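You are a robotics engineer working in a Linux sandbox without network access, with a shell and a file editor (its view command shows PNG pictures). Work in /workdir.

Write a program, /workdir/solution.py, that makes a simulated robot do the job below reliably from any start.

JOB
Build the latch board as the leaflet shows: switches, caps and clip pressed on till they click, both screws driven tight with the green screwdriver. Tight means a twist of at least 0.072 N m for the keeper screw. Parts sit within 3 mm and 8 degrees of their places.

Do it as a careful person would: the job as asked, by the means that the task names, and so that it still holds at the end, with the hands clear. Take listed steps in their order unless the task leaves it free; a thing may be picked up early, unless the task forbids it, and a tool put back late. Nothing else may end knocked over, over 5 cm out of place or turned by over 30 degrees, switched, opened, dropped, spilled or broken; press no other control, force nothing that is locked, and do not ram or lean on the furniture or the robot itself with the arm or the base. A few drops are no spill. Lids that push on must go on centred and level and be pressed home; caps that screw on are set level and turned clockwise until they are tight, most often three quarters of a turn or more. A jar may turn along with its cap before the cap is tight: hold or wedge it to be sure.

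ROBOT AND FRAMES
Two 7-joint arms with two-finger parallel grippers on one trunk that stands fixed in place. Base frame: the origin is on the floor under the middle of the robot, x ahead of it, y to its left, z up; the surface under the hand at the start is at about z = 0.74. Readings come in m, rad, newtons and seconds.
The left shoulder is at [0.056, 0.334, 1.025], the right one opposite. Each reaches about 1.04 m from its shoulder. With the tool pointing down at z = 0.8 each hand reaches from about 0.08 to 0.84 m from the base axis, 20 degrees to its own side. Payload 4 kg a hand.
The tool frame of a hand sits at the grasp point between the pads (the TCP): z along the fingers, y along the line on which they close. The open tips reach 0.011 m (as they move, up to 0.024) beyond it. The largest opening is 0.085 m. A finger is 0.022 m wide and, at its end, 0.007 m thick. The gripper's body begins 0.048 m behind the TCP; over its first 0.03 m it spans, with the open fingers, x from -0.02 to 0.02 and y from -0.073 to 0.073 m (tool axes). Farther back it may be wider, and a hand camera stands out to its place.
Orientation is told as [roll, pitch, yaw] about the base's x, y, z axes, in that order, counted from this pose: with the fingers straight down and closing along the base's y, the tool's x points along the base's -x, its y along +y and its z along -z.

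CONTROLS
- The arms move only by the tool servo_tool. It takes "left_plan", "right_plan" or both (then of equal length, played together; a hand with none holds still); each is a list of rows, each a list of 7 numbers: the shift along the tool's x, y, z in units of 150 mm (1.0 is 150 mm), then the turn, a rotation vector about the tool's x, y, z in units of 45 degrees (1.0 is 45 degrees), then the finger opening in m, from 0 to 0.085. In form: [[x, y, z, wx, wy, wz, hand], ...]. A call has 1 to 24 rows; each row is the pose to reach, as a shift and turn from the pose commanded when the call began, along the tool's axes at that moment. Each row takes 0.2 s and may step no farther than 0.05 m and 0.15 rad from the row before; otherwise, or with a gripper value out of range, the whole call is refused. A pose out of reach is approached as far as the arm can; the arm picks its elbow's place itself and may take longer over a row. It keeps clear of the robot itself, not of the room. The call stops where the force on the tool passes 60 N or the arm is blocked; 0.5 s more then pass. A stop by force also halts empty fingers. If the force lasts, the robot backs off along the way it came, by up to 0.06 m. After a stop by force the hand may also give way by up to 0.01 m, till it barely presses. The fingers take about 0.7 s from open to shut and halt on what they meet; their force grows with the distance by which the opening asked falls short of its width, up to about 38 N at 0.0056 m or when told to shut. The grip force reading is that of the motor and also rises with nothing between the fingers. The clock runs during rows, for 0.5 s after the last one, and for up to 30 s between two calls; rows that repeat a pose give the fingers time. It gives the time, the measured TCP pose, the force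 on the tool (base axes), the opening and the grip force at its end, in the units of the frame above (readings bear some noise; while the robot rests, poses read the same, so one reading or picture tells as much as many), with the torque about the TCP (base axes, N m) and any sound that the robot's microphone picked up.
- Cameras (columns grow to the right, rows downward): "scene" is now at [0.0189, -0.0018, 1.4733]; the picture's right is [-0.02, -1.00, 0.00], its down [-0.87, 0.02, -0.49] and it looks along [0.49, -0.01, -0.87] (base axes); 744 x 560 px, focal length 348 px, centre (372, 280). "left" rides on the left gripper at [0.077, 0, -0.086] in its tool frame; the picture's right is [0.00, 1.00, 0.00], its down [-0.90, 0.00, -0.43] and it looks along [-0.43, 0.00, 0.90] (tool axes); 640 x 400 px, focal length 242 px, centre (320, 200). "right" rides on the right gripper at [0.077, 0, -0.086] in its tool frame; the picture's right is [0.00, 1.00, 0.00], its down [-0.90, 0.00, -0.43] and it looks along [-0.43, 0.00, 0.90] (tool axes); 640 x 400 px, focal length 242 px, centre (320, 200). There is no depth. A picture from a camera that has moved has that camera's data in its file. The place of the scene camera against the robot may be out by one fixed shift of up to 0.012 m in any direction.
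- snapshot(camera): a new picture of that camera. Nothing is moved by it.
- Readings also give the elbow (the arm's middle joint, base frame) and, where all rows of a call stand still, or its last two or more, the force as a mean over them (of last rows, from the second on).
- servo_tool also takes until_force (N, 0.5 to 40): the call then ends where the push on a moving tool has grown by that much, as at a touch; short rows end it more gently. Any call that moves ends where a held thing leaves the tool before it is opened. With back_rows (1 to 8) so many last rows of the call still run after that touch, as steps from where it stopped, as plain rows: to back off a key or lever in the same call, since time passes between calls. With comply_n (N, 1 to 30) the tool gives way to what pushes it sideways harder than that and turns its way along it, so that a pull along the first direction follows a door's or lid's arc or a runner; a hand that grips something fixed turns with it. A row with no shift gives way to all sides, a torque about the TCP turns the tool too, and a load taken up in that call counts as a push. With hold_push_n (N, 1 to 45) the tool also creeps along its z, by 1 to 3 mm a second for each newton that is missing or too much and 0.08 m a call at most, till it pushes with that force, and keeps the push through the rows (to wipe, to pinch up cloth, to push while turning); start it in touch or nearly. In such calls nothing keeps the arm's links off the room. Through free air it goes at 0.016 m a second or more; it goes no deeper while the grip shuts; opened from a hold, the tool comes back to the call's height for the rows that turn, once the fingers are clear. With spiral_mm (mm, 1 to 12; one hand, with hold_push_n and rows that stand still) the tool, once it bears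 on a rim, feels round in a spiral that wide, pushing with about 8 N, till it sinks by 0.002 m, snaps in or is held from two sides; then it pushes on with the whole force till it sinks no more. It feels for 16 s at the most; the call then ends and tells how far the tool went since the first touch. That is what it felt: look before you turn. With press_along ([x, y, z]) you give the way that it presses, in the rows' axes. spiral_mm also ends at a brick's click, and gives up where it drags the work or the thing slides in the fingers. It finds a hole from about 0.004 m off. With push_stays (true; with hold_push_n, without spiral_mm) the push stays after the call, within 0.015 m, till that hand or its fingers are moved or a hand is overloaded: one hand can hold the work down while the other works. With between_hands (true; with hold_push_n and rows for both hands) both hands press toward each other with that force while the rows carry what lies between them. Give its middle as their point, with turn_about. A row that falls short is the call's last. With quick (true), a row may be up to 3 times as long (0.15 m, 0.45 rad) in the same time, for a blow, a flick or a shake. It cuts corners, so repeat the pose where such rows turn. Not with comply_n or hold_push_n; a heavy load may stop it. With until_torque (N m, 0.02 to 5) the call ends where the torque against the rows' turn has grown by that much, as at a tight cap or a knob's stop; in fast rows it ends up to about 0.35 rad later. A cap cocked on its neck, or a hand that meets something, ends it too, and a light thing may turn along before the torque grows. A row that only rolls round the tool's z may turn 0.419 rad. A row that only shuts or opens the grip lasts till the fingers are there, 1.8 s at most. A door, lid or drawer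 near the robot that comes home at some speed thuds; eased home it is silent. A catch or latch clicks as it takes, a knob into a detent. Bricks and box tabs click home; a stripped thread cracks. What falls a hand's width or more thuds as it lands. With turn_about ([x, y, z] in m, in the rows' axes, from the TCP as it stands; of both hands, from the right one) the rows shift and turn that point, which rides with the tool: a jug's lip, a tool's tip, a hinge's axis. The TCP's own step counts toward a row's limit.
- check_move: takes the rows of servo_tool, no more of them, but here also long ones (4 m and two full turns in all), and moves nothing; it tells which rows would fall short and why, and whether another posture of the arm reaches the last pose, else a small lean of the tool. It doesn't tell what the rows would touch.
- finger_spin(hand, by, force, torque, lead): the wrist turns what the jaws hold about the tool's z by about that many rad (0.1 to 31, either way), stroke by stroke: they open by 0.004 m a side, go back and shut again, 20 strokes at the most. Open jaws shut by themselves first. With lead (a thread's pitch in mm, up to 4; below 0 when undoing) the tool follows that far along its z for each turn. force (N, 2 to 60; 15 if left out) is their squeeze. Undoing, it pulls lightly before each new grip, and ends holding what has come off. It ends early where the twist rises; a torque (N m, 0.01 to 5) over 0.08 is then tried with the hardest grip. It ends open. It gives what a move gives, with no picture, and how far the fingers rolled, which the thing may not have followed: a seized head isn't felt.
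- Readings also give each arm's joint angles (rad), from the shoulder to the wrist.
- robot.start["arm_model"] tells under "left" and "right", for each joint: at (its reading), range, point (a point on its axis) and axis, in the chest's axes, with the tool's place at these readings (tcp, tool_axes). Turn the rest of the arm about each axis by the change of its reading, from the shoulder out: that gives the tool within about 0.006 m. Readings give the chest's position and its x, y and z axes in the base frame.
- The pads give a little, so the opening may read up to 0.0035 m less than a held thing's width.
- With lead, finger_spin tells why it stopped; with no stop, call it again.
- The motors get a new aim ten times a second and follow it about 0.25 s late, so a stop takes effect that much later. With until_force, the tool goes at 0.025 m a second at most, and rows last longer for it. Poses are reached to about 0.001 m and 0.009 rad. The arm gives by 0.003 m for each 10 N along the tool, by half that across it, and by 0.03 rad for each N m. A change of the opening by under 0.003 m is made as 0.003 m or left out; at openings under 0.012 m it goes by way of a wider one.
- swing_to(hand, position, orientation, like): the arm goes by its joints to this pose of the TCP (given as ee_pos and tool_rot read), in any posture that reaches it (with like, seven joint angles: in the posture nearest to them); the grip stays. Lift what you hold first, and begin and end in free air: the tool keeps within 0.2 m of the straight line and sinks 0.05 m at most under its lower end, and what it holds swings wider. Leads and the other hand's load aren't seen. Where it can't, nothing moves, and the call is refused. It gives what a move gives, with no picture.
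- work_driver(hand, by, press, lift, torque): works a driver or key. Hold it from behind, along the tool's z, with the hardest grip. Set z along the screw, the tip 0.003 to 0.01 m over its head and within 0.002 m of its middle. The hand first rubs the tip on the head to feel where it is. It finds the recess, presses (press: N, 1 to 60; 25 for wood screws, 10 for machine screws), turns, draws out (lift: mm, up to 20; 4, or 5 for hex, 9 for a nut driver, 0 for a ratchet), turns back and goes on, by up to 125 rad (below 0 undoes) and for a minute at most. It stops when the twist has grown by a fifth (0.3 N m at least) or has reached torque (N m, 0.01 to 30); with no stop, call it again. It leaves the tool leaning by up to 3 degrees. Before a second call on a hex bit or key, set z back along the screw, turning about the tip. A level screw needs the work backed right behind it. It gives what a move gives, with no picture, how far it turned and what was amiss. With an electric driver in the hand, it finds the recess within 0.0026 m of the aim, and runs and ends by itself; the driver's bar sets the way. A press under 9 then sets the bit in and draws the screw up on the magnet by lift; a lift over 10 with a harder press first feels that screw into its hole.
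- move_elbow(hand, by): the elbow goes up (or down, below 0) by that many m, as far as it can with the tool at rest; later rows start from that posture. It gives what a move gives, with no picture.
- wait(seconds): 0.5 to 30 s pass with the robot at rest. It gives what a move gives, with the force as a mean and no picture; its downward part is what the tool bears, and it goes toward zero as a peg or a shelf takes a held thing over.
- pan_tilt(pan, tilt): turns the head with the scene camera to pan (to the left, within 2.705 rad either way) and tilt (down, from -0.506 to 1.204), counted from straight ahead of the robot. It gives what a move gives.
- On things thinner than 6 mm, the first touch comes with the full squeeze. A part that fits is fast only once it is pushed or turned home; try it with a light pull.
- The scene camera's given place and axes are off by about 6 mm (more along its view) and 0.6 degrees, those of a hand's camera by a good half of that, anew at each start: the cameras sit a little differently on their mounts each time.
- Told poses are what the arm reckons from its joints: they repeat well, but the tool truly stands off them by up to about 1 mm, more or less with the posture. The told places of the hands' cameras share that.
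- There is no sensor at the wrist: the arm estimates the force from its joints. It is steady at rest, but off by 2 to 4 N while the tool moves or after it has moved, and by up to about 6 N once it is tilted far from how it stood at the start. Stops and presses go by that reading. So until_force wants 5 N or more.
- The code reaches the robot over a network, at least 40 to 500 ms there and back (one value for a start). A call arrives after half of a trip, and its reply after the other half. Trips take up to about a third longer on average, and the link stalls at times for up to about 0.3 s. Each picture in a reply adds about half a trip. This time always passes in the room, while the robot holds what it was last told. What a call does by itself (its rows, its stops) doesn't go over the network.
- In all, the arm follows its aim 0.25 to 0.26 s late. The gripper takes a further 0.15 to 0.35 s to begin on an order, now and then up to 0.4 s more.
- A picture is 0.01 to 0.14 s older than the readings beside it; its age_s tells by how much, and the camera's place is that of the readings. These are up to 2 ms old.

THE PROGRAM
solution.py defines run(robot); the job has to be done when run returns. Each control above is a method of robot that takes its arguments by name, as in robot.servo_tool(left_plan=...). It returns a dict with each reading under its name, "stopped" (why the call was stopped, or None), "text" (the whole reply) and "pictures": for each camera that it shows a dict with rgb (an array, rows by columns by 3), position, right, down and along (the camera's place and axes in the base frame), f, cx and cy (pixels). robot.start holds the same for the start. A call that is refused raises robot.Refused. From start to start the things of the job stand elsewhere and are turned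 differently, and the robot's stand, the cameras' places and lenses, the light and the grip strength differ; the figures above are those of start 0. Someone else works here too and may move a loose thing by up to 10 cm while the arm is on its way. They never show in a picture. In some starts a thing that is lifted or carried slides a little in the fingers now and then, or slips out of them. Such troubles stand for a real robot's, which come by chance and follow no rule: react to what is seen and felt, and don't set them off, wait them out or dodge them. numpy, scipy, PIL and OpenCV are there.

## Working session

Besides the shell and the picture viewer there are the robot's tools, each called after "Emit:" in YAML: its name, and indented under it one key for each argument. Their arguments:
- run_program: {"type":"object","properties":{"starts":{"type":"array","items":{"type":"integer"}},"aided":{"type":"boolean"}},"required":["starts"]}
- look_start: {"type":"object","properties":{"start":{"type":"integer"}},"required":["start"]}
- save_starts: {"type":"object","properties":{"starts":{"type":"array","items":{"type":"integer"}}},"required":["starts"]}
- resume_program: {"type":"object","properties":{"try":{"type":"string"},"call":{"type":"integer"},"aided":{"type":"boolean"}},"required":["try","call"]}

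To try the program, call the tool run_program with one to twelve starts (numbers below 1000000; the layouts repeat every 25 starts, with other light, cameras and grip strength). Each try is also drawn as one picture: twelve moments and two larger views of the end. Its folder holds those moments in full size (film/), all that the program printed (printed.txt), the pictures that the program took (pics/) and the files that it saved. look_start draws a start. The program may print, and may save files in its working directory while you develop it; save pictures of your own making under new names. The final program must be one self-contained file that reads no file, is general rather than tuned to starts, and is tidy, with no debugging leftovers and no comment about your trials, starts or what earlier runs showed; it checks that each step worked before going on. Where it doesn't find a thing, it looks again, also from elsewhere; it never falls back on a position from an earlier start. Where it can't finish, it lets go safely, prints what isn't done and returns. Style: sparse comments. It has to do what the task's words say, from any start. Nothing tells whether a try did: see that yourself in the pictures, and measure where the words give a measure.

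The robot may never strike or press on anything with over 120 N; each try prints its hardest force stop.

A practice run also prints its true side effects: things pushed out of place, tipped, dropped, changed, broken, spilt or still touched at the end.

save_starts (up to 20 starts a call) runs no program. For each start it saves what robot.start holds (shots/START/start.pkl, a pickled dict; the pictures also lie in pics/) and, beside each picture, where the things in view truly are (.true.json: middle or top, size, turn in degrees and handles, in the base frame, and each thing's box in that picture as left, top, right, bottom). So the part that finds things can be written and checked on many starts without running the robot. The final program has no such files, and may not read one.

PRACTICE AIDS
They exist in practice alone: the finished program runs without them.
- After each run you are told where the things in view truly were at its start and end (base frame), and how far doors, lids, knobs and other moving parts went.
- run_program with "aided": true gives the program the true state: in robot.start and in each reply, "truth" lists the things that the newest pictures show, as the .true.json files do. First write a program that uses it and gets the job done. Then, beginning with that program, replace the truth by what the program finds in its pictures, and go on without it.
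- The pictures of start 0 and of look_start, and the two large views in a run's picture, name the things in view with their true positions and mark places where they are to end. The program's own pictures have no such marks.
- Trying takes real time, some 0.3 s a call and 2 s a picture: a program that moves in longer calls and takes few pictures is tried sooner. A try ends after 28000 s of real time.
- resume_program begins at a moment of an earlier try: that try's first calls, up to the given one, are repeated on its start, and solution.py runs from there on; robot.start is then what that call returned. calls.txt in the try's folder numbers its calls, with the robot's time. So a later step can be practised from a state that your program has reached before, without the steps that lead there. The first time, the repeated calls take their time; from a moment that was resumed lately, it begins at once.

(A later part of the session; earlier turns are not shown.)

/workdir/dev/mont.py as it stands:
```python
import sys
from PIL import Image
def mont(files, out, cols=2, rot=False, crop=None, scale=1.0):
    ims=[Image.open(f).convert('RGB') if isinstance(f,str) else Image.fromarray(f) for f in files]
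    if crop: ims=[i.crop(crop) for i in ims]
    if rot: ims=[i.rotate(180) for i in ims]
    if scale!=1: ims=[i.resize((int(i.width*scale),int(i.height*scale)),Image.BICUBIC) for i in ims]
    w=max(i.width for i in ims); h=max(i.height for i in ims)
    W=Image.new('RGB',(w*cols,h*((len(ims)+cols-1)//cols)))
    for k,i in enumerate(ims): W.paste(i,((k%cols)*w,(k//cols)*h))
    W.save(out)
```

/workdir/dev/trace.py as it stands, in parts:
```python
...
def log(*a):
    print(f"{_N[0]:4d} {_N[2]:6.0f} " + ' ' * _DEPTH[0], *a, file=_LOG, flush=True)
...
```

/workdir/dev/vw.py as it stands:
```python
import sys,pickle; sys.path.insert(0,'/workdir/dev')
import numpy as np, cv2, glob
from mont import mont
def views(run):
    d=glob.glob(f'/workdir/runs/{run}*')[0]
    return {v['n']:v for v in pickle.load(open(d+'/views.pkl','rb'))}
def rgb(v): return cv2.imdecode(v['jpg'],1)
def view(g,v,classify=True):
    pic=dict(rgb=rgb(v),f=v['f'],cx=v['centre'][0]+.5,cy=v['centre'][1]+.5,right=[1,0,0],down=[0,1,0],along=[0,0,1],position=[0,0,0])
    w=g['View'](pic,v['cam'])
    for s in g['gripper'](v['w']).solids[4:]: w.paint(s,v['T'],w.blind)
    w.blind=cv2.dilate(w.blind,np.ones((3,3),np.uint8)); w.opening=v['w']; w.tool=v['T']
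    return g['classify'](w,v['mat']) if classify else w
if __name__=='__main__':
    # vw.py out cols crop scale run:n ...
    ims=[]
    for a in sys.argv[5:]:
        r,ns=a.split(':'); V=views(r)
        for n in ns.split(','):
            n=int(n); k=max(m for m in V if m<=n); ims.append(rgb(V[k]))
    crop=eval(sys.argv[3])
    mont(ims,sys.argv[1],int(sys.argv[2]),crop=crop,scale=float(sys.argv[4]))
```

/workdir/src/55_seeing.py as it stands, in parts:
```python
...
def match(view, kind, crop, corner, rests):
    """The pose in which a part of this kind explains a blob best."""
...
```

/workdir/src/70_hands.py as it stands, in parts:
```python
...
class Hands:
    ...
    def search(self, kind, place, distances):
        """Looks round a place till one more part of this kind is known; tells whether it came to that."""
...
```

Emit:
run_program:
  starts: [0,2,3,5]
  aided: true

```text
start 0: the program ran to its end; ended at 1177 s after 558 calls; force stops 0; side effects: lb driver is still touched; picture: runs/020_start0/film.png
truly, at the start (base frame, m): cam lever middle [0.417, 0.224, 0.744], turned -12.0 degrees; cam lever middle [0.852, 0.365, 0.744], turned 9.0 degrees; latch slide middle [0.542, 0.4, 0.744], turned -166.0 degrees; return spring middle [0.716, -0.169, 0.745], turned 4.0 degrees; keeper bar middle [0.787, -0.095, 0.744], turned 89.0 degrees; black microswitch middle [0.759, 0.267, 0.745], turned -128.0 degrees; red microswitch middle [0.682, 0.264, 0.745], turned 154.0 degrees; grey microswitch middle [0.617, 0.299, 0.745], turned -178.0 degrees; push cap middle [0.745, -0.017, 0.745], turned 166.0 degrees; push cap middle [0.608, 0.245, 0.745], turned 118.0 degrees; push cap middle [0.541, 0.039, 0.745], turned 137.0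 degrees; push cap middle [0.508, 0.3, 0.745], turned 147.0 degrees; wire clip middle [0.753, -0.236, 0.747], turned 153.0 degrees; keeper screw middle [0.472, 0.086, 0.743], turned 158.0 degrees; keeper screw middle [0.528, 0.093, 0.743], turned 16.0 degrees; screw rest middle [0.605, -0.145, 0.749], turned -90.0 degrees
truly, at the end (base frame, m): cam lever middle [0.654, 0.123, 0.758], turned -92.0 degrees; cam lever middle [0.651, 0.063, 0.757], turned -91.0 degrees; latch slide middle [0.609, 0.076, 0.757], turned -93.0 degrees; return spring middle [0.614, -0.008, 0.755], turned 87.0 degrees; keeper bar middle [0.684, 0.073, 0.768], turned -90.0 degrees; black microswitch middle [0.679, 0.128, 0.759], turned -93.0 degrees; red microswitch middle [0.677, 0.07, 0.758], turned -93.0 degrees; grey microswitch middle [0.674, 0.012, 0.756], turned -93.0 degrees; push cap middle [0.647, 0.051, 0.767], turned 169.0 degrees; push cap middle [0.62, 0.121, 0.769], turned 67.0 degrees; push cap middle [0.65, 0.111, 0.768], turned 70.0 degrees; push cap middle [0.616, 0.042, 0.766], turned 126.0 degrees; wire clip middle [0.645, 0.003, 0.76], turned 87.0 degrees; keeper screw middle [0.683, 0.168, 0.768], turned 5.0 degrees; green screwdriver middle [0.687, 0.167, 0.891], turned 1.0 degrees; latch board middle [0.65, 0.075, 0.759], turned -93.0 degrees
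trouble: swing_to was refused: it found no way there; nothing moved
trouble: the screwdriver slid off the screw
trouble: the screwdriver slid off the screw
trouble: the screwdriver slid off the screw
trouble: the screwdriver slid off the screw
trouble: the screwdriver slid off the screw
trouble: the screwdriver slid off the screw
trouble: the screwdriver slid off the screw
trouble: the screwdriver slid off the screw
 ~~~~~~~~~~^^^^^^^^^^^^^^^^^
  File "solution.py", line 1418, in insist
    raise trouble
  File "solution.py", line 1414, in insist
    return step(*arguments)
  File "solution.py", line 1709, in g
    try: r = f(*a, **k)
             ~^^^^^^^^^
  File "solution.py", line 1643, in drive
    raise Trouble("the screwdriver slid off the screw")
<run_path>.Trouble: the screwdriver slid off the screw

start 2: the program ran to its end; ended at 1001 s after 507 calls; force stops 0; side effects: lb driver is still touched; picture: runs/020_start2/film.png
truly, at the start (base frame, m): cam lever middle [0.563, 0.437, 0.744], turned -179.0 degrees; cam lever middle [0.742, 0.352, 0.744], turned -29.0 degrees; latch slide middle [0.487, 0.221, 0.744], turned -124.0 degrees; return spring middle [0.672, -0.157, 0.745], turned -37.0 degrees; keeper bar middle [0.751, -0.156, 0.744], turned 77.0 degrees; black microswitch middle [0.729, 0.206, 0.745], turned 176.0 degrees; red microswitch middle [0.764, 0.154, 0.745], turned 73.0 degrees; grey microswitch middle [0.66, 0.241, 0.745], turned -147.0 degrees; push cap middle [0.544, 0.019, 0.745], turned -77.0 degrees; push cap middle [0.758, 0.099, 0.745], turned -4.0 degrees; push cap middle [0.654, 0.308, 0.745], turned -74.0 degrees; wire clip middle [0.538, -0.102, 0.747], turned 63.0 degrees; keeper screw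 middle [0.617, -0.296, 0.744], turned 28.0 degrees; screw rest middle [0.605, -0.145, 0.749], turned -90.0 degrees; green screwdriver middle [0.454, -0.054, 0.755], turned 96.0 degrees; two keycap middle [0.545, 0.484, 0.746], turned -87.0 degrees
truly, at the end (base frame, m): cam lever middle [0.66, 0.058, 0.757], turned -89.0 degrees; cam lever middle [0.66, 0.118, 0.757], turned -89.0 degrees; latch slide middle [0.617, 0.069, 0.755], turned -90.0 degrees; return spring middle [0.625, -0.014, 0.756], turned -90.0 degrees; keeper bar middle [0.685, 0.069, 0.77], turned 89.0 degrees; black microswitch middle [0.685, 0.124, 0.76], turned -90.0 degrees; red microswitch middle [0.685, 0.066, 0.76], turned -90.0 degrees; grey microswitch middle [0.685, 0.008, 0.76], turned -90.0 degrees; push cap middle [0.626, 0.115, 0.766], turned 72.0 degrees; push cap middle [0.656, 0.106, 0.767], turned 105.0 degrees; push cap middle [0.626, 0.035, 0.766], turned 67.0 degrees; wire clip middle [0.656, -0.002, 0.762], turned 89.0 degrees; keeper screw middle [0.686, 0.164, 0.768], turned 13.0 degrees; green screwdriver middle [0.671, 0.167, 0.864], turned 110.0 degrees; latch board middle [0.658, 0.07, 0.759], turned -90.0 degrees; latch leaflet middle [0.919, 0.07, 0.873], turned -90.0 degrees
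solution.py:1679: RuntimeWarning: invalid value encountered in arccos
  if isinstance(x, Transfer): return f"<T {fmt(x.arm)} w{x.grip.width*1000:.0f}/{x.opening*1000:.0f} lean{np.arccos(-x.tool[2,2])/DEG:.0f} roll{x.roll/DEG:.0f} st{x.arm.strain(x.tool):.1f} ->{x.rest} g{apply(inv(x.G),x.grip.point)*1000}>"
trouble: the screw did not come tight
trouble: the screwdriver slid off the screw
trouble: the screwdriver slid off the screw
trouble: the screwdriver slid off the screw
trouble: the screwdriver slid off the screw
trouble: the screwdriver slid off the screw
trouble: the screwdriver slid off the screw
trouble: the screwdriver slid off the screw
 ~~~~~~~~~~^^^^^^^^^^^^^^^^^
  File "solution.py", line 1418, in insist
    raise trouble
  File "solution.py", line 1414, in insist
    return step(*arguments)
  File "solution.py", line 1709, in g
    try: r = f(*a, **k)
             ~^^^^^^^^^
  File "solution.py", line 1643, in drive
    raise Trouble("the screwdriver slid off the screw")
<run_path>.Trouble: the screwdriver slid off the screw

start 3: the program ran to its end; ended at 1261 s after 636 calls; force stops 0; side effects: lb driver is still touched; picture: runs/020_start3/film.png
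truly, at the start (base frame, m): cam lever middle [0.624, 0.275, 0.744], turned 178.0 degrees; cam lever middle [0.726, 0.312, 0.744], turned 80.0 degrees; latch slide middle [0.499, 0.361, 0.744], turned 53.0 degrees; return spring middle [0.555, -0.061, 0.745], turned -20.0 degrees; keeper bar middle [0.667, -0.249, 0.744], turned -93.0 degrees; black microswitch middle [0.759, 0.222, 0.745], turned -101.0 degrees; red microswitch middle [0.518, 0.147, 0.745], turned -2.0 degrees; grey microswitch middle [0.756, 0.15, 0.745], turned -75.0 degrees; push cap middle [0.478, 0.197, 0.745], turned 97.0 degrees; push cap middle [0.543, 0.202, 0.745], turned 30.0 degrees; push cap middle [0.646, 0.232, 0.745], turned 143.0 degrees; push cap middle [0.717, 0.255, 0.745], turned 169.0 degrees; wire clip middle [0.72, -0.26, 0.747], turned -73.0 degrees; keeper screw middle [0.48, -0.024, 0.743], turned -150.0 degrees; green screwdriver middle [0.389, -0.006, 0.755], turned 102.0 degrees; screw rest middle [0.605, -0.145, 0.749], turned -90.0 degrees
truly, at the end (base frame, m): cam lever middle [0.666, 0.126, 0.758], turned -95.0 degrees; cam lever middle [0.659, 0.066, 0.757], turned -99.0 degrees; latch slide middle [0.617, 0.082, 0.757], turned -98.0 degrees; return spring middle [0.616, -0.002, 0.755], turned -97.0 degrees; keeper bar middle [0.686, 0.074, 0.768], turned 82.0 degrees; black microswitch middle [0.692, 0.128, 0.759], turned -97.0 degrees; red microswitch middle [0.684, 0.07, 0.758], turned -97.0 degrees; grey microswitch middle [0.676, 0.013, 0.756], turned -97.0 degrees; push cap middle [0.632, 0.126, 0.769], turned 39.0 degrees; push cap middle [0.653, 0.054, 0.767], turned 116.0 degrees; push cap middle [0.661, 0.114, 0.768], turned -60.0 degrees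; push cap middle [0.622, 0.047, 0.766], turned 17.0 degrees; wire clip middle [0.647, 0.007, 0.76], turned 83.0 degrees; keeper screw middle [0.698, 0.167, 0.768], turned 93.0 degrees; green screwdriver middle [0.693, 0.167, 0.887], turned 83.0 degrees; latch board middle [0.658, 0.078, 0.759], turned -97.0 degrees
solution.py:1679: RuntimeWarning: invalid value encountered in arccos
  if isinstance(x, Transfer): return f"<T {fmt(x.arm)} w{x.grip.width*1000:.0f}/{x.opening*1000:.0f} lean{np.arccos(-x.tool[2,2])/DEG:.0f} roll{x.roll/DEG:.0f} st{x.arm.strain(x.tool):.1f} ->{x.rest} g{apply(inv(x.G),x.grip.point)*1000}>"
trouble: the screw would not go onto its seat
trouble: the screwdriver slipped out
trouble: the screw did not come tight
trouble: the screwdriver slid off the screw
trouble: the screwdriver slid off the screw
trouble: the screwdriver slid off the screw
trouble: the screwdriver slid off the screw
trouble: the screwdriver slid off the screw
trouble: the screwdriver slid off the screw
 ~~~~~~~~~~^^^^^^^^^^^^^^^^^
  File "solution.py", line 1418, in insist
    raise trouble
  File "solution.py", line 1414, in insist
    return step(*arguments)
  File "solution.py", line 1709, in g
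    try: r = f(*a, **k)
             ~^^^^^^^^^
  File "solution.py", line 1643, in drive
    raise Trouble("the screwdriver slid off the screw")
<run_path>.Trouble: the screwdriver slid off the screw

start 5: the program ran to its end; ended at 1258 s after 631 calls; force stops 0; side effects: lb driver is still touched; picture: runs/020_start5/film.png
truly, at the start (base frame, m): cam lever middle [0.394, 0.127, 0.744], turned -110.0 degrees; cam lever middle [0.846, 0.278, 0.744], turned 167.0 degrees; latch slide middle [0.381, 0.297, 0.744], turned -144.0 degrees; return spring middle [0.661, -0.295, 0.745], turned 18.0 degrees; keeper bar middle [0.767, -0.027, 0.744], turned 84.0 degrees; black microswitch middle [0.605, 0.269, 0.745], turned -91.0 degrees; red microswitch middle [0.49, 0.307, 0.745], turned 161.0 degrees; grey microswitch middle [0.535, 0.144, 0.745], turned -82.0 degrees; push cap middle [0.497, 0.253, 0.745], turned 87.0 degrees; push cap middle [0.561, 0.069, 0.745], turned -166.0 degrees; push cap middle [0.696, -0.156, 0.745], turned -33.0 degrees; push cap middle [0.547, -0.053, 0.745], turned 154.0 degrees; wire clip middle [0.513, 0.03, 0.747], turned -46.0 degrees; keeper screw middle [0.722, -0.082, 0.743], turned 44.0 degrees; green screwdriver middle [0.463, -0.209, 0.755], turned 54.0 degrees; screw rest middle [0.605, -0.195, 0.749], turned -90.0 degrees
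truly, at the end (base frame, m): cam lever middle [0.646, 0.069, 0.754], turned -89.0 degrees; cam lever middle [0.646, 0.009, 0.754], turned -88.0 degrees; latch slide middle [0.603, 0.021, 0.754], turned -90.0 degrees; return spring middle [0.613, -0.063, 0.755], turned -90.0 degrees; keeper bar middle [0.672, 0.021, 0.765], turned 90.0 degrees; black microswitch middle [0.671, 0.075, 0.755], turned -90.0 degrees; red microswitch middle [0.671, 0.017, 0.755], turned -90.0 degrees; grey microswitch middle [0.671, -0.041, 0.755], turned -90.0 degrees; push cap middle [0.612, 0.066, 0.765], turned 139.0 degrees; push cap middle [0.642, 0.057, 0.765], turned 133.0 degrees; push cap middle [0.612, -0.014, 0.765], turned 129.0 degrees; push cap middle [0.642, -0.003, 0.765], turned 4.0 degrees; wire clip middle [0.643, -0.051, 0.759], turned -90.0 degrees; keeper screw middle [0.672, 0.115, 0.763], turned -106.0 degrees; green screwdriver middle [0.676, 0.12, 0.878], turned 97.0 degrees; latch board middle [0.644, 0.021, 0.756], turned -90.0 degrees
trouble: the screw did not come tight
trouble: the screwdriver slid off the screw
trouble: the screwdriver slid off the screw
trouble: the screwdriver slid off the screw
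trouble: the screwdriver slid off the screw
trouble: the screwdriver slid off the screw
trouble: the screwdriver slid off the screw
trouble: the screwdriver slid off the screw
 ~~~~~~~~~~^^^^^^^^^^^^^^^^^
  File "solution.py", line 1418, in insist
    raise trouble
  File "solution.py", line 1414, in insist
    return step(*arguments)
  File "solution.py", line 1709, in g
    try: r = f(*a, **k)
             ~^^^^^^^^^
  File "solution.py", line 1643, in drive
    raise Trouble("the screwdriver slid off the screw")
<run_path>.Trouble: the screwdriver slid off the screw
```

```bash
cd /workdir; for s in 0 2 3 5; do echo == $s; grep -n "install\|measure_board\|verify" runs/020_start$s/log.txt | awk '/install/{printf "\n%s %s %s %s", $1,$5,$6,$7} /measure_board/{match($0,/found [0-9.]+/); f=substr($0,RSTART+6,4); match($0,/d\[.*/); x=substr($0,RSTART); gsub(/ +/," ",x); printf " |%s %s", f, x}' | tail -6 | cut -c1-230; echo; done
```

```text
== 0
258: install Trouble swing_to
263: <clip 72,0>  |0.74 d[-0.2 -0.3 -0.4] r[-0. -0. -0.2] |0.72 d[ 0.4 0.1 -0.2] r[ 0. -0. 0.1]
293: <spring 84,-30>  |0.69 d[0.7 1.5 0.5] r[ 0. -0. -0.1] |0.72 d[-0.2 -0.2 -0.2] r[0. 0. 0.]
313: <keeper bar 0,30> |0.49 d[-0. 0. 1.2] r[0. 0. 0.1] |0.67 d[-0.9 -1.3 -0.9] r[-0. -0. 0.]
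342: <screw -94,30>  |0.55 d[ 0.2 1.1 -0.2] r[ 0. -0. 0.1] |0.58 d[ 0. 0.4 -0.1] r[ 0. -0. 0.]
359: <screw 94,30>  |0.65 d[ 0.2 0.5 -0. ] r[ 0. -0. -0.3] |0.58 d[-0.2 0.5 0. ] r[0. 0. 0.1] |0.56 d[ 0.3 -1.6 -0. ] r[-0. 0. 0.1] |0.65 d[-0.7 -0.8 -0. ] r[-0. 0. -0.] |0.65 d[-0.2 -0.1 0. ] r[-0. 0. 0.] |0.64 d[0. 0.2 0. ] r[-0

== 2
211: <cap 35,-30>  |0.67 d[-0. -0.1 -0. ] r[-0. 0. -0.] |0.71 d[-0.3 0.1 -0.5] r[-0. 0. 0.]
231: <clip 72,0>  |0.73 d[-0.4 0.3 -0.3] r[ 0. -0. -0.2] |0.72 d[ 0.6 -0.3 0.4] r[ 0. -0. 0.2]
261: <spring 84,-30>  |0.60 d[-0.2 -0.4 0.2] r[ 0. -0. -0.1] |0.58 d[ 0.2 -0.2 -0.1] r[ 0. 0. -0.1]
277: <keeper bar 0,30> |0.60 d[-0.4 0.2 -0.1] r[ 0. -0. 0.1] |0.49 d[0.2 0.3 0.2] r[ 0. 0. -0.]
296: <screw -94,30>  |0.57 d[0. 0.1 0.2] r[-0. 0. -0.] |0.57 d[-0.2 0.7 -0.1] r[-0. -0. 0.1]
321: <screw 94,30>  |0.49 d[-0.2 -1.5 0.3] r[0. 0. 0.1] |0.48 d[-1. 0.4 0.2] r[ 0. 0. -0.2] |0.63 d[ 0.2 1.2 -0. ] r[-0. 0. -0.1] |0.65 d[ 1.4 -0.4 0. ] r[ 0. -0. -0.2] |0.23 d[-0.9 -1.3 0. ] r[-0. 0. -0.] |0.32 d[-1.1 1. 0. ] r[-

== 3
254: <spring 84,-30>  |0.65 d[0.3 0.1 0. ] r[ 0. -0. -0.] |0.63 d[ 0.1 -0.1 0. ] r[-0. 0. -0.]
270: <keeper bar 0,30> |0.77 d[-0.8 0.3 -0.1] r[-0. -0. 0.] |0.78 d[-0.6 0.3 0.1] r[ 0. -0. -0.1]
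289: <screw -94,30>  |0.52 d[0.9 0.2 0.1] r[-0. 0. -0.] |0.53 d[-0.3 -0.1 0. ] r[-0. 0. 0.2]
305: <screw 94,30>  |0.66 d[-0.4 -0.2 -0.2] r[-0. -0. -0.2] |0.65 d[-0.1 -0.3 -0. ] r[ 0. -0. -0.] |0.64 d[ 0.2 0.8 -0.3] r[-0. -0. -0.]
355: install Trouble the
360: <screw 94,30>  |0.64 d[-0.3 -1.2 -0. ] r[-0. -0. 0.1] |0.63 d[ 0. -0.1 -0. ] r[-0. -0. -0.1] |0.66 d[-0. 0.1 0.1] r[0. 0. 0.1] |0.64 d[-0.2 -0. 0. ] r[ 0. -0. 0.1] |0.61 d[ 0.9 -0.2 0. ] r[-0. 0. -0.] |0.58 d[0. 0.3 0. ] r[-0

== 5
220: <cap 35,-30>  |0.62 d[-0.4 -0.5 -0.1] r[-0. 0. -0.1] |0.63 d[-0.2 0.1 -0.2] r[ 0. -0. -0.]
241: <clip 72,0>  |0.67 d[-0.3 0.5 -0.3] r[-0. -0. 0.1] |0.69 d[-0.6 -0. 0.1] r[ 0. -0. -0.3]
279: <spring 84,-30>  |0.63 d[0.5 0.1 0.1] r[-0. -0. -0.1] |0.68 d[ 0.6 -0.3 0.1] r[-0. -0. 0.3]
295: <keeper bar 0,30> |0.68 d[-0.4 -0.1 -0.3] r[-0. -0. 0.] |0.61 d[0.1 0.2 0. ] r[-0. -0. 0.]
314: <screw -94,30>  |0.58 d[ 0.3 -0.1 0.3] r[-0. -0. -0.] |0.54 d[-0.2 -0.3 -0.1] r[ 0. -0. 0.]
330: <screw 94,30>  |0.60 d[ 0. -0. -0.1] r[-0. -0. 0.] |0.52 d[-0.6 -0.3 0.1] r[0. 0. 0.1] |0.63 d[0.1 0.6 0. ] r[-0. 0. -0.1] |0.64 d[ 4. 1.7 -0.1] r[ 0. -0. 1.2] |0.62 d[-2.4 1.2 -0. ] r[0. 0. 0.7] |0.37 d[ 0.9 -1.7 0. ] r[-0. 
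```

```bash
cd /workdir; f=runs/020_start5/log.txt; n=$(grep -n " drive " $f | head -1 | cut -d: -f1); tail -n +$n $f | grep -v "until_force" | head -62 | sed -e 's/{.hold_push_n.*0.4}//' -e 's/  */ /g' | cut -c1-190 | grep -v "^.* \. l 1[0-9] .*w3[0-9.]* *$"
```

```text
 339 621 drive <screw -94,30>
 339 621 fetch_driver L
 339 621 take screwdriver ([480. 0. 890.][ 35.2 35.2 -84.9]) R
 339 621 = find <screwdriver r0 [ 462.5 -211.4] yaw53 s0.84>
 339 621 = plan <T R w25/37 lean12 roll0 st0.0 ->-1 g[ 0.5 0. 12.2]>
 342 631 = track <screwdriver r0 [ 459.5 -212.1] yaw54 s0.71>
 342 631 = approach <screwdriver r0 [ 459.5 -212.1] yaw54 s0.71>
 342 631 pick <screwdriver r0 [ 459.5 -212.1] yaw54 s0.71> <T R w25/37 lean12 roll0 st0.0 ->-1 g[ 0.5 0. 12.2]>
 347 638 truth in hand [ 4.1 -1. -2.7] tilt 1
 347 638 = measure_hold pic347 found 0.518 d[ 2. -0.3 0.5] r[ 0. -1.1 0.2]
 347 638 = take <T R w25/37 lean12 roll0 st0.0 ->-1 g[ 0.5 0. 12.2]>
 347 638 hand_over R
 351 649 truth in hand [ 1. 0.1 -3.2] tilt 42
 351 649 = measure_driver found 0 tip [115.3 0.1 -5.1] d[-0. 0. 0.] r[-0. -0. -0.]
 356 660 truth in hand [-0.1 3.6 1.9] tilt 42
 357 660 = measure_driver found 0 tip [ 1. 0.2 158.1] d[ 0. -0. 0.] r[ 0. -0. 0.]
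 357 660 aim L <screw -94,30>
 361 672 truth in hand [0.4 3.9 2.4] tilt 87
 361 672 = measure_hold pic361 found 0.598 d[-0.2 -0.7 -0. ] r[-0. 0.5 -0. ]
 361 672 = measure_board (pic361) found 0.636 d[0.1 0.6 0. ] r[-0. 0. -0.1]
 361 672 = aim ..
 364 684 . l 17 [672.9 114.1 935.2] F [-2.6 0.3 7.5] Mz-0.09 w28.8 
 364 684 report 0 [-0.4 -1. -1.2] -0.0899 0.0271
 369 701 . l 17 [673.5 114.4 934.5] F [-0.8 0.8 9.7] Mz-0.05 w28.8 
 369 701 report 1 [-0.7 0.1 -1.9] -0.0497 0.0264
 374 718 . l 17 [673. 115.3 933.9] F [0. 0.7 8.7] Mz-0.02 w28.8 
 374 718 report 2 [-0.5 -0.2 -2.5] -0.0188 0.0258
 379 735 . l 17 [674.4 115.5 933.3] F [-2.5 1.5 9.3] Mz0.00 w28.8 
 379 735 report 3 [-0.2 -0.2 -3.1] 0.00206 0.0252
 384 753 . l 17 [673.4 114.6 932.8] F [-0.4 1.4 9.2] Mz-0.09 w28.8 
 384 753 report 4 [ 0.1 -0.5 -3.6] -0.09 0.0247
 389 770 . l 17 [674.1 114.8 931.9] F [-0.7 0.2 8.4] Mz-0.04 w28.8 
 389 770 report 5 [ 0.1 -0.7 -4.5] -0.0388 0.0238
 394 787 . l 17 [673. 114. 931.4] F [-1.8 2.2 9.6] Mz-0.09 w28.8 
 394 787 report 6 [ 0.1 -0.7 -5. ] -0.0907 0.0233
 399 805 . l 17 [674. 114. 930.9] F [-1.5 0.7 8.2] Mz-0.08 w28.8 
 399 805 report 7 [-0.1 -0.7 -5.5] -0.08 0.0228
 404 818 . l 17 [671.3 110.7 930.7] F [0.2 1.1 1.5] Mz0.03 w28.8 stopped in row 6 (left hand): the torque grew by the amount asked
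 404 818 report 8 [ 1. -0. -5.7] 0.0326 0.0226
 410 830 . l 17 [671.7 113.8 930.6] F [-0.3 1.2 0.9] Mz-0.05 w28.8 stopped in row 7 (left hand): the torque grew by the amount asked
 410 830 report 9 [ 1.7 0.1 -5.8] -0.049 0.0225
 416 841 . l 17 [672.5 113.6 930.8] F [0.3 0.5 0.6] Mz-0.08 w28.8 stopped in row 7 (left hand): the torque grew by the amount asked
 416 841 report 10 [ 1.9 0.3 -5.6] -0.08 0.0227
 422 849 . l 17 [674.1 112.7 930.5] F [ 0.4 -0.1 0.6] Mz-0.08 w28.8 stopped in row 2 (left hand): the torque grew by the amount asked
 422 849 report 11 [ 0.9 0.2 -5.9] -0.0796 0.0224
 428 857 . l 17 [673.8 113.9 934.7] F [-0.5 0.3 1.4] Mz0.05 w28.8 stopped in row 3 (left hand): the torque grew by the amount asked
 428 857 report 12 [ 2. -0.3 -1.7] 0.0476 0.0266
 434 864 . l 17 [674.5 111.3 934.8] F [0.9 1. 2. ] Mz-0.07 w28.8 stopped in row 3 (left hand): the torque grew by the amount asked
 434 864 report 13 [ 2.1 -0.6 -1.6] -0.0701 0.0267
 437 868 !! drive Trouble the screw did not come tight
 437 868 recover the screw did not come tight
 437 868 drive <screw -94,30>
 437 868 fetch_driver L
 437 868 aim L <screw -94,30>
 439 870 truth in hand [1.1 5. 1.5] tilt 87
 439 870 = measure_hold pic439 found 0.539 d[ 0.4 -0.1 0. ] r[-0.1 0. -0.1]
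 439 870 = measure_board (pic439) found 0.641 d[ 4. 1.7 -0.1] r[ 0. -0. 1.2]
 439 870 = aim ..
 442 875 . l 17 [675.2 112.5 934.8] F [-0.2 1.4 2.7] Mz-0.03 w28.8 stopped in row 4 (left hand): the torque grew by the amount asked
 442 875 report 0 [-0.3 -1.8 -1.6] -0.0288 0.0267
 448 883 . l 17 [675.1 111.8 934.6] F [0.2 0.6 1.9] Mz0.07 w28.8 stopped in row 4 (left hand): the torque grew by the amount asked
 448 883 report 1 [-0.2 -1.6 -1.8] 0.0702 0.0265
```

```bash
cd /workdir; cat > dev/drv.sh <<'E'
f=$(ls -d runs/$1*|head -1)/log.txt; n=$(grep -n " drive " $f | head -1 | cut -d: -f1)
tail -n +$n $f | awk '/hold_push_n/{match($0,/F \[[^]]*\]/); F=substr($0,RSTART,RLENGTH); s=""; if(match($0,/stopped in row [0-9]+/)) s="ROW" substr($0,RSTART+15,RLENGTH-15); if(match($0,/heard.*/)) s=s substr($0,RSTART,30)} /report/{$2=""; print $0,F,s} /!!|measure_board|measure_driver|measure_hold| drive |hand_over/{print}' | sed 's/  */ /g' | head -${2:-30} | cut -c1-130
E
for s in 0 2 3; do echo == $s; bash dev/drv.sh 020_start$s 26 | grep -v "hand_over\|measure_driver"; done
```

```text
== 0
 380 741 drive <screw -94,30>
 388 759 = measure_hold pic388 found 0.553 d[1.2 0.2 0.4] r[ 0. -0.6 0.1]
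 403 796 = measure_hold pic403 found 0.575 d[-0.7 -1.1 -0. ] r[ 0.1 0.2 -0.1]
 403 796 = measure_board (pic403) found 0.652 d[-0.7 -0.8 -0. ] r[-0. 0. -0.]
406 report 0 [ 0.8 0.7 -1.9] 0.0508 0.0263 F [-1.9 1.4 10. ] 
411 report 1 [ 0.7 0.6 -2.6] -0.0505 0.0256 F [-3.9 3.2 6.6] 
416 report 2 [-0.6 -0.4 -4.8] -0.0413 0.0234 F [-0.5 0.4 5.3] 
421 report 3 [ 0. -1. -5.6] -0.0511 0.0226 F [-2.8 2. 11.3] 
426 report 4 [ 0.2 -0.8 -6.2] -0.0197 0.022 F [-1. -1.2 10.2] 
431 report 5 [-0.2 -1.1 -6.8] -0.0858 0.0214 F [-2.2 0.2 8.3] 
436 report 6 [-0.3 -1.3 -7.4] 0.0392 0.0208 F [-2.4 0.3 8.9] 
441 report 7 [ 0.3 -1.1 -9.7] -0.0407 0.0185 F [-4.8 1.8 7.6] 
 442 937 !! drive Trouble the screwdriver slid off the screw
 442 937 drive <screw -94,30>
 445 946 = measure_hold pic445 found 0.576 d[-1.8 0.7 -0.1] r[-0.2 0.1 0. ]
 445 946 = measure_board (pic445) found 0.657 d[-0.2 -0.1 0. ] r[-0. 0. 0.]
448 report 0 [ -0.6 1.8 -10.1] 0.0988 0.0182 F [-0.7 0.8 1.3] ROW13
 450 960 !! drive Trouble the screwdriver slid off the screw
 450 960 drive <screw -94,30>
 453 966 = measure_hold pic453 found 0.619 d[-0.3 0. 0. ] r[-0.1 -0.1 -0. ]
 453 966 = measure_board (pic453) found 0.645 d[0. 0.2 0. ] r[-0. 0. -0.3]
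456 report 0 [ 0.7 -0.7 -10.2] 0.0185 0.0181 F [-0.4 3.2 0.7] ROW3
 458 974 !! drive Trouble the screwdriver slid off the screw
== 2
 342 597 drive <screw -94,30>
 350 612 = measure_hold pic350 found 0.337 d[0. 0.1 0.1] r[0. 0. 0.3]
 365 648 = measure_hold pic365 found 0.479 d[ 0.8 -0.8 0. ] r[-0.2 0. 0. ]
 365 648 = measure_board (pic365) found 0.631 d[ 0.2 1.2 -0. ] r[-0. 0. -0.1]
368 report 0 [-0.7 0.8 -1.1] 0.0508 0.0272 F [-2.3 0. 6.9] 
373 report 1 [-0.9 1.1 -0.5] 0.0792 0.0278 F [-0.6 -1. 8.9] 
378 report 2 [-1. 0.6 -2.3] 0.14 0.026 F [-1.6 1.5 9.8] 
383 report 3 [-1. 0.7 -2.7] -0.07 0.0256 F [-1.2 -0.2 8.7] 
388 report 4 [-0.8 -0.1 -3.4] 0.0903 0.0249 F [-1.3 -1.1 8.8] 
393 report 5 [-0.6 -0.5 -4.1] 0.0489 0.0242 F [-1.7 0.7 9.3] 
398 report 6 [ 0.1 -0.8 -4.3] 0.0379 0.024 F [-1.1 1.2 10.1] 
403 report 7 [ 0.2 -0.6 -5.1] 0.118 0.0232 F [-2.2 1.3 9. ] 
408 report 8 [ 0.7 -0.7 -5.3] 0.031 0.023 F [0.7 1.2 0.4] ROW10
414 report 9 [ 1.1 -0.2 -5.3] 0.0195 0.023 F [ 0.1 1.6 -1.2] ROW6
420 report 10 [ 1.4 1.1 -5.4] 0.13 0.0229 F [-0.5 -0.8 -0.3] ROW6
426 report 11 [ 1.4 0.4 -5.3] -0.02 0.023 F [ 0.5 -1.5 -1.1] ROW7
432 report 12 [ 1.4 0.2 -1.4] -0.0194 0.0269 F [-0.6 -1.2 -0.3] ROW6
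438 report 13 [ 2.2 -0. -1.5] 0.0995 0.0268 F [ 0.4 0.1 -1.3] ROW7
 441 846 !! drive Trouble the screw did not come tight
 441 846 drive <screw -94,30>
 443 848 = measure_hold pic443 found 0.608 d[-0.3 0.2 -0. ] r[ 0.3 -0. -0.1]
 443 848 = measure_board (pic443) found 0.658 d[ 1.4 -0.4 0. ] r[ 0. -0. -0.2]
446 report 0 [ 0.4 0.1 -1.7] 0.0401 0.0267 F [ 1.6 -0.6 1.1] ROW7
== 3
 425 794 drive <screw -94,30>
 433 810 = measure_hold pic433 found 0.625 d[ 1.1 -0.3 0.5] r[ 0. -0.9 0.4]
 434 816 !! fetch_driver Dropped the screwdriver slipped out
 434 816 !! drive Dropped the screwdriver slipped out
 438 826 drive <screw -94,30>
 447 845 = measure_hold pic447 found 0.564 d[-1. -0.2 0.4] r[-0. -1.1 0.1]
 461 876 = measure_hold pic461 found 0.412 d[-0.5 0.4 -0. ] r[-0.2 -0.2 0. ]
 461 876 = measure_board (pic461) found 0.611 d[ 0.9 -0.2 0. ] r[-0. 0. -0.]
464 report 0 [-0.9 1.7 -2.5] -0.0211 0.0257 F [-1.3 0.6 9.6] 
469 report 1 [0. 3.3 0.3] -0.0801 0.0285 F [-0.1 -0.8 8.5] 
474 report 2 [-0.4 1.9 -3.3] -0.0103 0.0249 F [-2.4 -1.9 7.8] 
479 report 3 [-0.6 1.6 -3.9] -0.0917 0.0243 F [-1.3 -0.7 9.5] 
484 report 4 [-0.8 1.5 -4.5] -0.12 0.0237 F [-0.1 -1.1 9.8] 
489 report 5 [-1.1 1. -5.2] -0.1 0.023 F [-1. -1.2 9.4] 
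494 report 6 [-1. 1.2 -5.9] -0.000679 0.0223 F [-0.5 0.5 8.8] 
499 report 7 [-0.8 1. -6.5] -0.14 0.0217 F [-2.2 0.6 7.9] 
504 report 8 [-0.6 1.2 -6.9] 0.0489 0.0213 F [-2.4 0.4 9.6] 
509 report 9 [ 0.1 -0. -7. ] 0.0899 0.0212 F [-0.9 -0.7 -0.2] ROW9
515 report 10 [ 0.8 0.4 -7.2] -0.061 0.021 F [-0.3 -0.1 -0.2] ROW4
521 report 11 [ 1.1 -0. -7. ] -0.0802 0.0212 F [ 1. -0.9 0.1] ROW5
527 report 12 [ 0.8 -0.1 -7. ] -0.13 0.0212 F [ 0.5 -0.3 0.6] ROW6
```

```bash
cd /workdir; sed -n 243,262p runs/020_start0/log.txt | sed 's/  */ /g' | cut -c1-200; echo; sed -n 305,356p runs/020_start3/log.txt | sed 's/  */ /g' | grep -v "measure_board\|= take\| pick \|= find"| cut -c1-220 | head -24
```

```text
 244 457 = search False
 244 457 = approach None
 244 457 = find <clip r1 [ 704.3 -200.7] yaw152 s0.71>
 244 457 = plan <T R w14/22 lean45 roll0 st0.4 ->0 g[-1.5 0. 25.4]>
 246 462 = track <clip r1 [ 703.8 -200.6] yaw156 s0.90>
 246 462 = approach <clip r1 [ 703.8 -200.6] yaw157 s0.91>
 246 462 pick <clip r1 [ 703.8 -200.6] yaw157 s0.91> <T R w14/22 lean45 roll0 st0.5 ->0 g[-1.5 0. 25.4]>
 248 466 . r 5 {'until_force': 6} [ 688.2 -193.6 764.6] F [ 0.5 -0.6 1.9] Mz-0.06 w22.4 
 251 469 truth in hand [ 0.4 0.7 -0.1] tilt 90
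 251 469 = measure_hold pic251 found 0.664 d[ 0.1 -0.2 0.1] r[-0.1 0.4 -1. ]
 251 469 lay_down R [510. 6. 740.][ 0. 0. 105.] 0
 251 469 regroup R
 253 473 !! regroup Trouble swing_to was refused: it found no way there; nothing moved
 253 473 !! lay_down Trouble swing_to was refused: it found no way there; nothing moved
 253 473 !! take Trouble swing_to was refused: it found no way there; nothing moved
 253 473 !! install Trouble swing_to was refused: it found no way there; nothing moved
 253 473 recover swing_to was refused: it found no way there; nothing moved
 253 473 set_aside R
 253 473 lay_down R [507.7 14.7 747. ][ 58.1 75.7 -58.1] 1
 256 482 . r 7 {'until_force': 6} [515.1 -10.3 764.7] F [ 1.4 -0.4 -3.6] Mz0.35 w14.0 stopped in row 7 (right hand): FORCE

 304 526 install <screw 94,30>
 304 526 take screw ..
 304 526 search screw [ 859.5 -532.5 740. ] (0.171 0.171)
 304 526 inspect [ 859.5 -532.5 740. ] 0.171 ()
 307 536 = inspect pic307
 307 536 inspect [ 859.5 -532.5 740. ] 0.171 (pic307)
 309 542 = inspect pic309
 309 542 = search False
 309 542 search screw [872. 173. 740.] (0.171 0.171)
 309 542 inspect [872. 173. 740.] 0.171 ()
 312 560 = inspect pic312
 312 560 inspect [872. 173. 740.] 0.171 (pic312)
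 314 564 = inspect pic314
 314 564 = search False
 314 564 search screw [ 606.6 -146.1 740. ] (0.171 0.171)
 314 564 inspect [ 606.6 -146.1 740. ] 0.171 ()
 317 572 = inspect pic317
 317 572 inspect [ 606.6 -146.1 740. ] 0.171 (pic317)
 320 581 = inspect pic320
 320 581 = search False
 320 581 survey 
 345 617 = plan <T L w8/20 lean21 roll0 st0.0 ->0 g[-7.5 0. 21.7]>
 348 640 = track <screw r0 [755.3 -1.8] yaw123 s0.37>
 348 640 = approach <screw r0 [752.4 -3.5] yaw124 s0.92>
```

```bash
cd /workdir; sed -n 236,243p runs/020_start0/log.txt | sed 's/  */ /g' | cut -c1-200; echo; sed -n 328,362p runs/020_start3/log.txt | sed 's/  */ /g' | grep -v "measure_board\|= take\| pick \|= find"| cut -c1-250 | head -28;  sed -n 289,304p runs/020_start3/log.txt | sed 's/  */ /g' | grep -v "measure_board\|= take\| pick \|= find"| cut -c1-200
```

```text
 238 444 search clip [ 753.8 -235.7 747. ] (0.26 0.2 0.26)
 238 444 inspect [ 753.8 -235.7 747. ] 0.26 ()
 240 448 = inspect pic240
 240 448 inspect [ 753.8 -235.7 747. ] 0.2 (pic240)
 242 453 = inspect pic242
 242 453 inspect [ 753.8 -235.7 747. ] 0.26 (pic240 pic242)
 244 457 = inspect pic244
 244 457 = search False

 348 640 = track <screw r0 [755.3 -1.8] yaw123 s0.37>
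 348 640 = approach <screw r0 [752.4 -3.5] yaw124 s0.92>
 350 644 . l 6 {'until_force': 6} [747.4 3.8 766.4] F [0.3 1.3 5.5] Mz-0.18 w20.3 
 352 647 lay_down L [476.5 1.5 744.3][-10.6 80.5 12.4] 0
 354 653 . l 6 {'until_force': 6} [479.4 2.5 766.7] F [ 1.2 -0.7 2.8] Mz-0.06 w8.8 stopped in row 6 (left hand): FORCE
 357 657 = plan <T R w8/20 lean1 roll0 st0.0 ->-1 g[-6.5 0. 20.9]>
 360 666 = track <screw r0 [469.4 0.2] yaw16 s0.89>
 360 666 = approach <screw r0 [469.5 0.4] yaw15 s0.96>
 362 670 . r 5 {'until_force': 6} [483.2 4. 764. ] F [ 0.6 -1.1 1.6] Mz0.02 w20.0 stopped in row 5 (right hand): FORCE
 364 673 insert R <screw 94,30> [673.3 -22.8 774. ][ 0.1 0.1 90.1]
 366 677 truth in hand [-0.1 -0.1 -1.4] tilt 2
 368 680 . r 6 {'until_force': 6} [673.5 -43.3 795.9] F [ 2.1 -0.6 4.7] Mz0.26 w8.8 stopped in row 5 (right hand): FORCE
 369 684 . r 3 {'hold_push_n': 5, 'spiral_mm': 3} [674.2 -41.6 787.6] F [2. 1.5 6.9] Mz0.32 w8.8 the right tool went since the first touch: [0.0012, 0.0019, -0.0081] | stopped in row 3 (right hand): it sank and bears again, or is held from two sides
 372 687 truth in hand [ 0.5 0.5 -1.3] tilt 2
 374 690 . r 7 {'until_force': 6} [673.5 -43.5 795.8] F [3.1 0. 6.2] Mz0.40 w8.8 stopped in row 4 (right hand): FORCE
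 375 694 . r 3 {'hold_push_n': 5, 'spiral_mm': 3} [671.7 -40.6 787.6] F [1.7 0.6 5. ] Mz0.20 w8.8 the right tool went since the first touch: [-0.0012, 0.0027, -0.0079] | stopped in row 3 (right hand): it sank and bears again, or is held from two side
 378 697 truth in hand [ 0.8 0.5 -1.9] tilt 2
 380 700 . r 7 {'until_force': 6} [672.6 -42.7 795.8] F [2. 0.4 6.5] Mz0.13 w8.8 stopped in row 4 (right hand): FORCE
 381 707 . r 3 {'hold_push_n': 5, 'spiral_mm': 3} [670.6 -45.9 787.8] F [2.9 0.8 5.8] Mz0.25 w8.8 the right tool went since the first touch: [-0.0021, -0.0032, -0.0082] | stopped in row 3 (right hand): it sank and bears again, or is held from two sid
 382 708 !! insert Trouble the screw would not go onto its seat
 382 708 !! install Trouble the screw would not go onto its seat
 382 708 recover the screw would not go onto its seat
 382 708 set_aside R
 382 708 lay_down R [476.7 0. 744.3][ 0. 81. 0.] 0
 384 715 . r 6 {'until_force': 6} [485.6 0.4 764.5] F [-0.6 -1.2 5.2] Mz0.08 w8.8 
 386 718 install <screw 94,30>
 386 718 take screw ..
 290 498 install <screw -94,30>
 290 498 take screw ..
 290 498 = plan <T L w8/20 lean1 roll0 st0.0 ->-1 g[-6.5 0. 20.9]>
 293 508 = track <screw r0 [476.4 -22.1] yaw-29 s0.60>
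 293 508 = approach <screw r0 [479.5 -23.2] yaw-28 s0.87>
 295 512 . l 6 {'until_force': 6} [493.1 -29.8 764.4] F [ 0.3 -2.7 2. ] Mz-0.11 w20.3 stopped in row 6 (left hand): FORCE
 297 515 insert L <screw -94,30> [672.4 165.2 773.9][ 0.1 -0.1 -90.1]
 299 520 truth in hand [0.7 0.2 0.4] tilt 1
 301 523 . l 7 {'until_force': 6} [673. 184.1 785.8] F [ 1.1 -0.1 1. ] Mz-0.25 w8.8 
 301 523 = insert False
 304 526 = verify ([0.4 0.2 0.2][-0.1 -0.2 0. ] 0.442)
```

```bash
cd /workdir; python dev/vw.py /tmp/a.png 3 "(250,70,390,210)" 2.4 020_start3:299,366,378 020_start3:304 020_start3:461 020_start0:403
```

```text
(no output)
```

View /tmp/a.png

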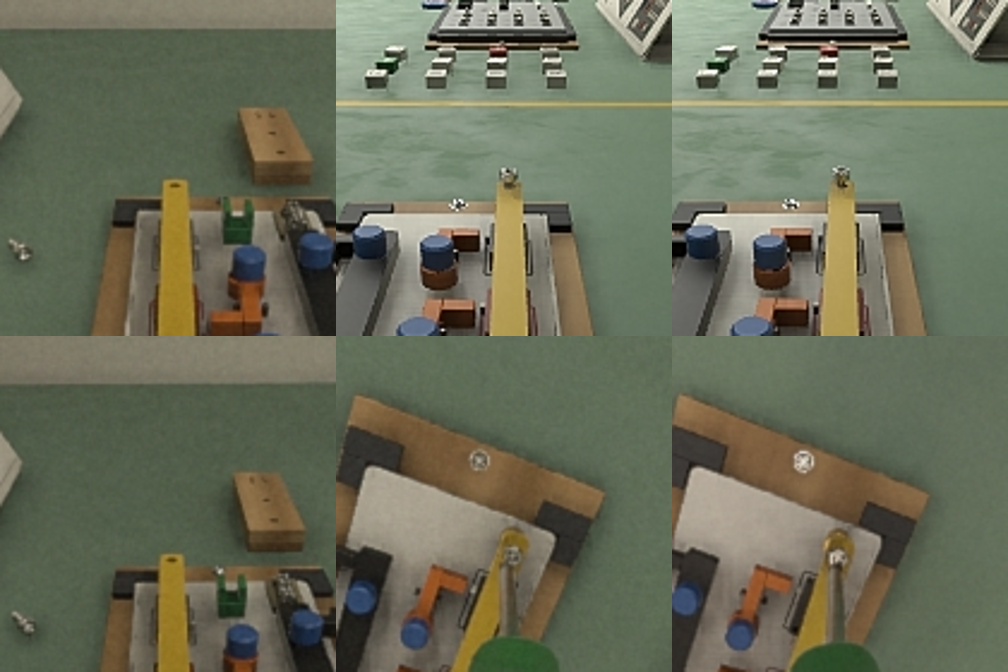

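```bash
cd /workdir; python dev/vw.py /tmp/a.png 4 "(265,215,375,355)" 2.2 020_start3:299,366,378,304
```

```text
(no output)
```

View /tmp/a.png

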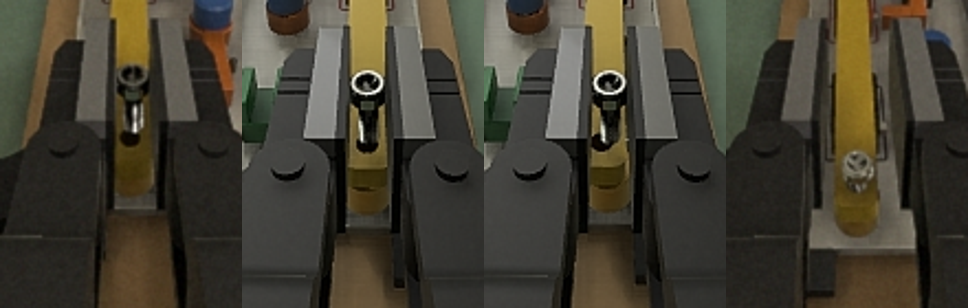

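```bash
cd /workdir; cat > dev/slides.py <<'E'
import sys,re,glob,numpy as np
for d in sorted(sum((glob.glob(f'/workdir/runs/{a}*') for a in sys.argv[1:]),[])):
    cur=None; out=[]; L=open(d+'/log.txt').read().split('\n')
    for i,l in enumerate(L):
        m=re.search(r' pick  <([a-z ]+) r',l)
        if m: cur=m.group(1); prev=None
        if 'Dropped' in l and ('!! install' in l or '!! drive' in l or '!! return' in l): out.append(f'DROP {cur}@{l.split()[0]}')
        m=re.search(r'truth in hand \[(.*)\] tilt (\S+)',l)
        if m and cur!='screwdriver':
            v=np.array(m.group(1).split(),float)
            h=re.search(r'measure_hold.*found (\S+) d\[(.*?)\] r\[(.*?)\]',L[i+1])
            dd=np.array(h.group(2).split(),float) if h else np.zeros(3)
            if prev is not None and np.linalg.norm(v-prev)>1.7: out.append(f"{cur}@{l.split()[0]} {np.round(v-prev,1)} t{m.group(2)} fit{np.round(dd,1)} f{h.group(1) if h else ''}")
            prev=v-dd
    print(d.split('/')[-1],'; '.join(out))
E
python dev/slides.py 020; grep -h "= verify" runs/020*/log.txt | awk '{gsub(/[\[\]()]/," "); d=sqrt($5^2+$6^2); if(d>1.3||$7>1||$7<-1||$11<0.35||$10>3||$10<-3) print}' | sed 's/  */ /g'
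```

```text
020_start0 grey switch@96 [ 1.8  1.5 -0.9] t1 fit[-0.   0.1  0. ] f0.377; latch slide@162 [ 1.2  2.  -0.1] t0 fit[ 0.  -0.   0.2] f0.638; keeper bar@331 [ 1.7  0.3 -1.1] t1 fit[-0.  -0.1 -0.1] f0.741
020_start2 
020_start3 cam lever@118 [-1.7  0.4 -0.7] t2 fit[-2.2 -0.2 -0. ] f0.605; cam lever@133 [ 3.  -0.4 -0.3] t3 fit[ 2.2 -0.   0.2] f0.509; latch slide@148 [-0.4 -0.2  3. ] t0 fit[ 0.2 -0.2  0.5] f0.448; DROP screwdriver@434
020_start5 
 58 103 = verify 0.6 0. -1.1 0.1 -0.2 -0.7 0.589 
 65 114 = verify 0.8 -0.4 -1.2 -0.1 0.2 0.1 0.592 
 87 153 = verify 1.2 -0.1 -1.4 -0.2 -0.5 -0.1 0.58 
 123 216 = verify -0. 0.7 -1.1 1.9 -0. 0.7 0.679 
 290 549 = verify 1.2 0. -1.4 -0.2 -0.2 -0.1 0.55 
 336 639 = verify -1.3 1.6 1.1 -0. 0.4 0.3 0.76 
 57 90 = verify 1.3 -0.4 -0.4 0. 0.3 -0.7 0.554 
 63 98 = verify 1.2 -0.2 -1.6 0.1 0.2 0.3 0.574 
 153 254 = verify 0.1 -0.4 -1.4 0.6 -0.2 -1. 0.664 
 167 273 = verify 0.6 0.2 -1.5 -0. -0.7 0.2 0.665 
 217 361 = verify -0.1 0. 1.2 0.1 0.1 -0.1 0.566 
 233 388 = verify -0.4 -0. 1.3 0.1 0.1 -0. 0.531 
 262 432 = verify 0.1 -1.5 -2.1 -0.3 -0.1 -0.1 0.614 
 276 456 = verify -0. -0.3 -0. 0. -0.3 0.4 0.314 
 290 476 = verify 0.2 0.3 1.1 0. 0.1 0.1 0.768 
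 66 104 = verify 1.1 0.2 -1.2 0. -0.2 -0.2 0.54 
 123 194 = verify 0.1 -0.1 -1.1 0.4 0.4 -0.5 0.63 
 138 217 = verify 0. 0.4 -1.1 1.1 0.1 -0. 0.608 
 228 382 = verify -0.3 0. 1.1 -0.2 0.3 -0. 0.522 
 260 448 = verify 0.1 -1.2 -1.6 -0.8 0. 0.2 0.548 
 290 498 = verify -0.7 0.3 1.2 -0. 0.6 -0. 0.877 
 133 240 = verify -0.3 -0.2 -1.1 0.3 -0.2 -0.4 0.672 
 225 400 = verify -0.3 0.1 1.4 -0.4 0. 0. 0.612 
 308 555 = verify -0.2 0.4 1.1 0.1 -0.2 0.1 0.808 
```

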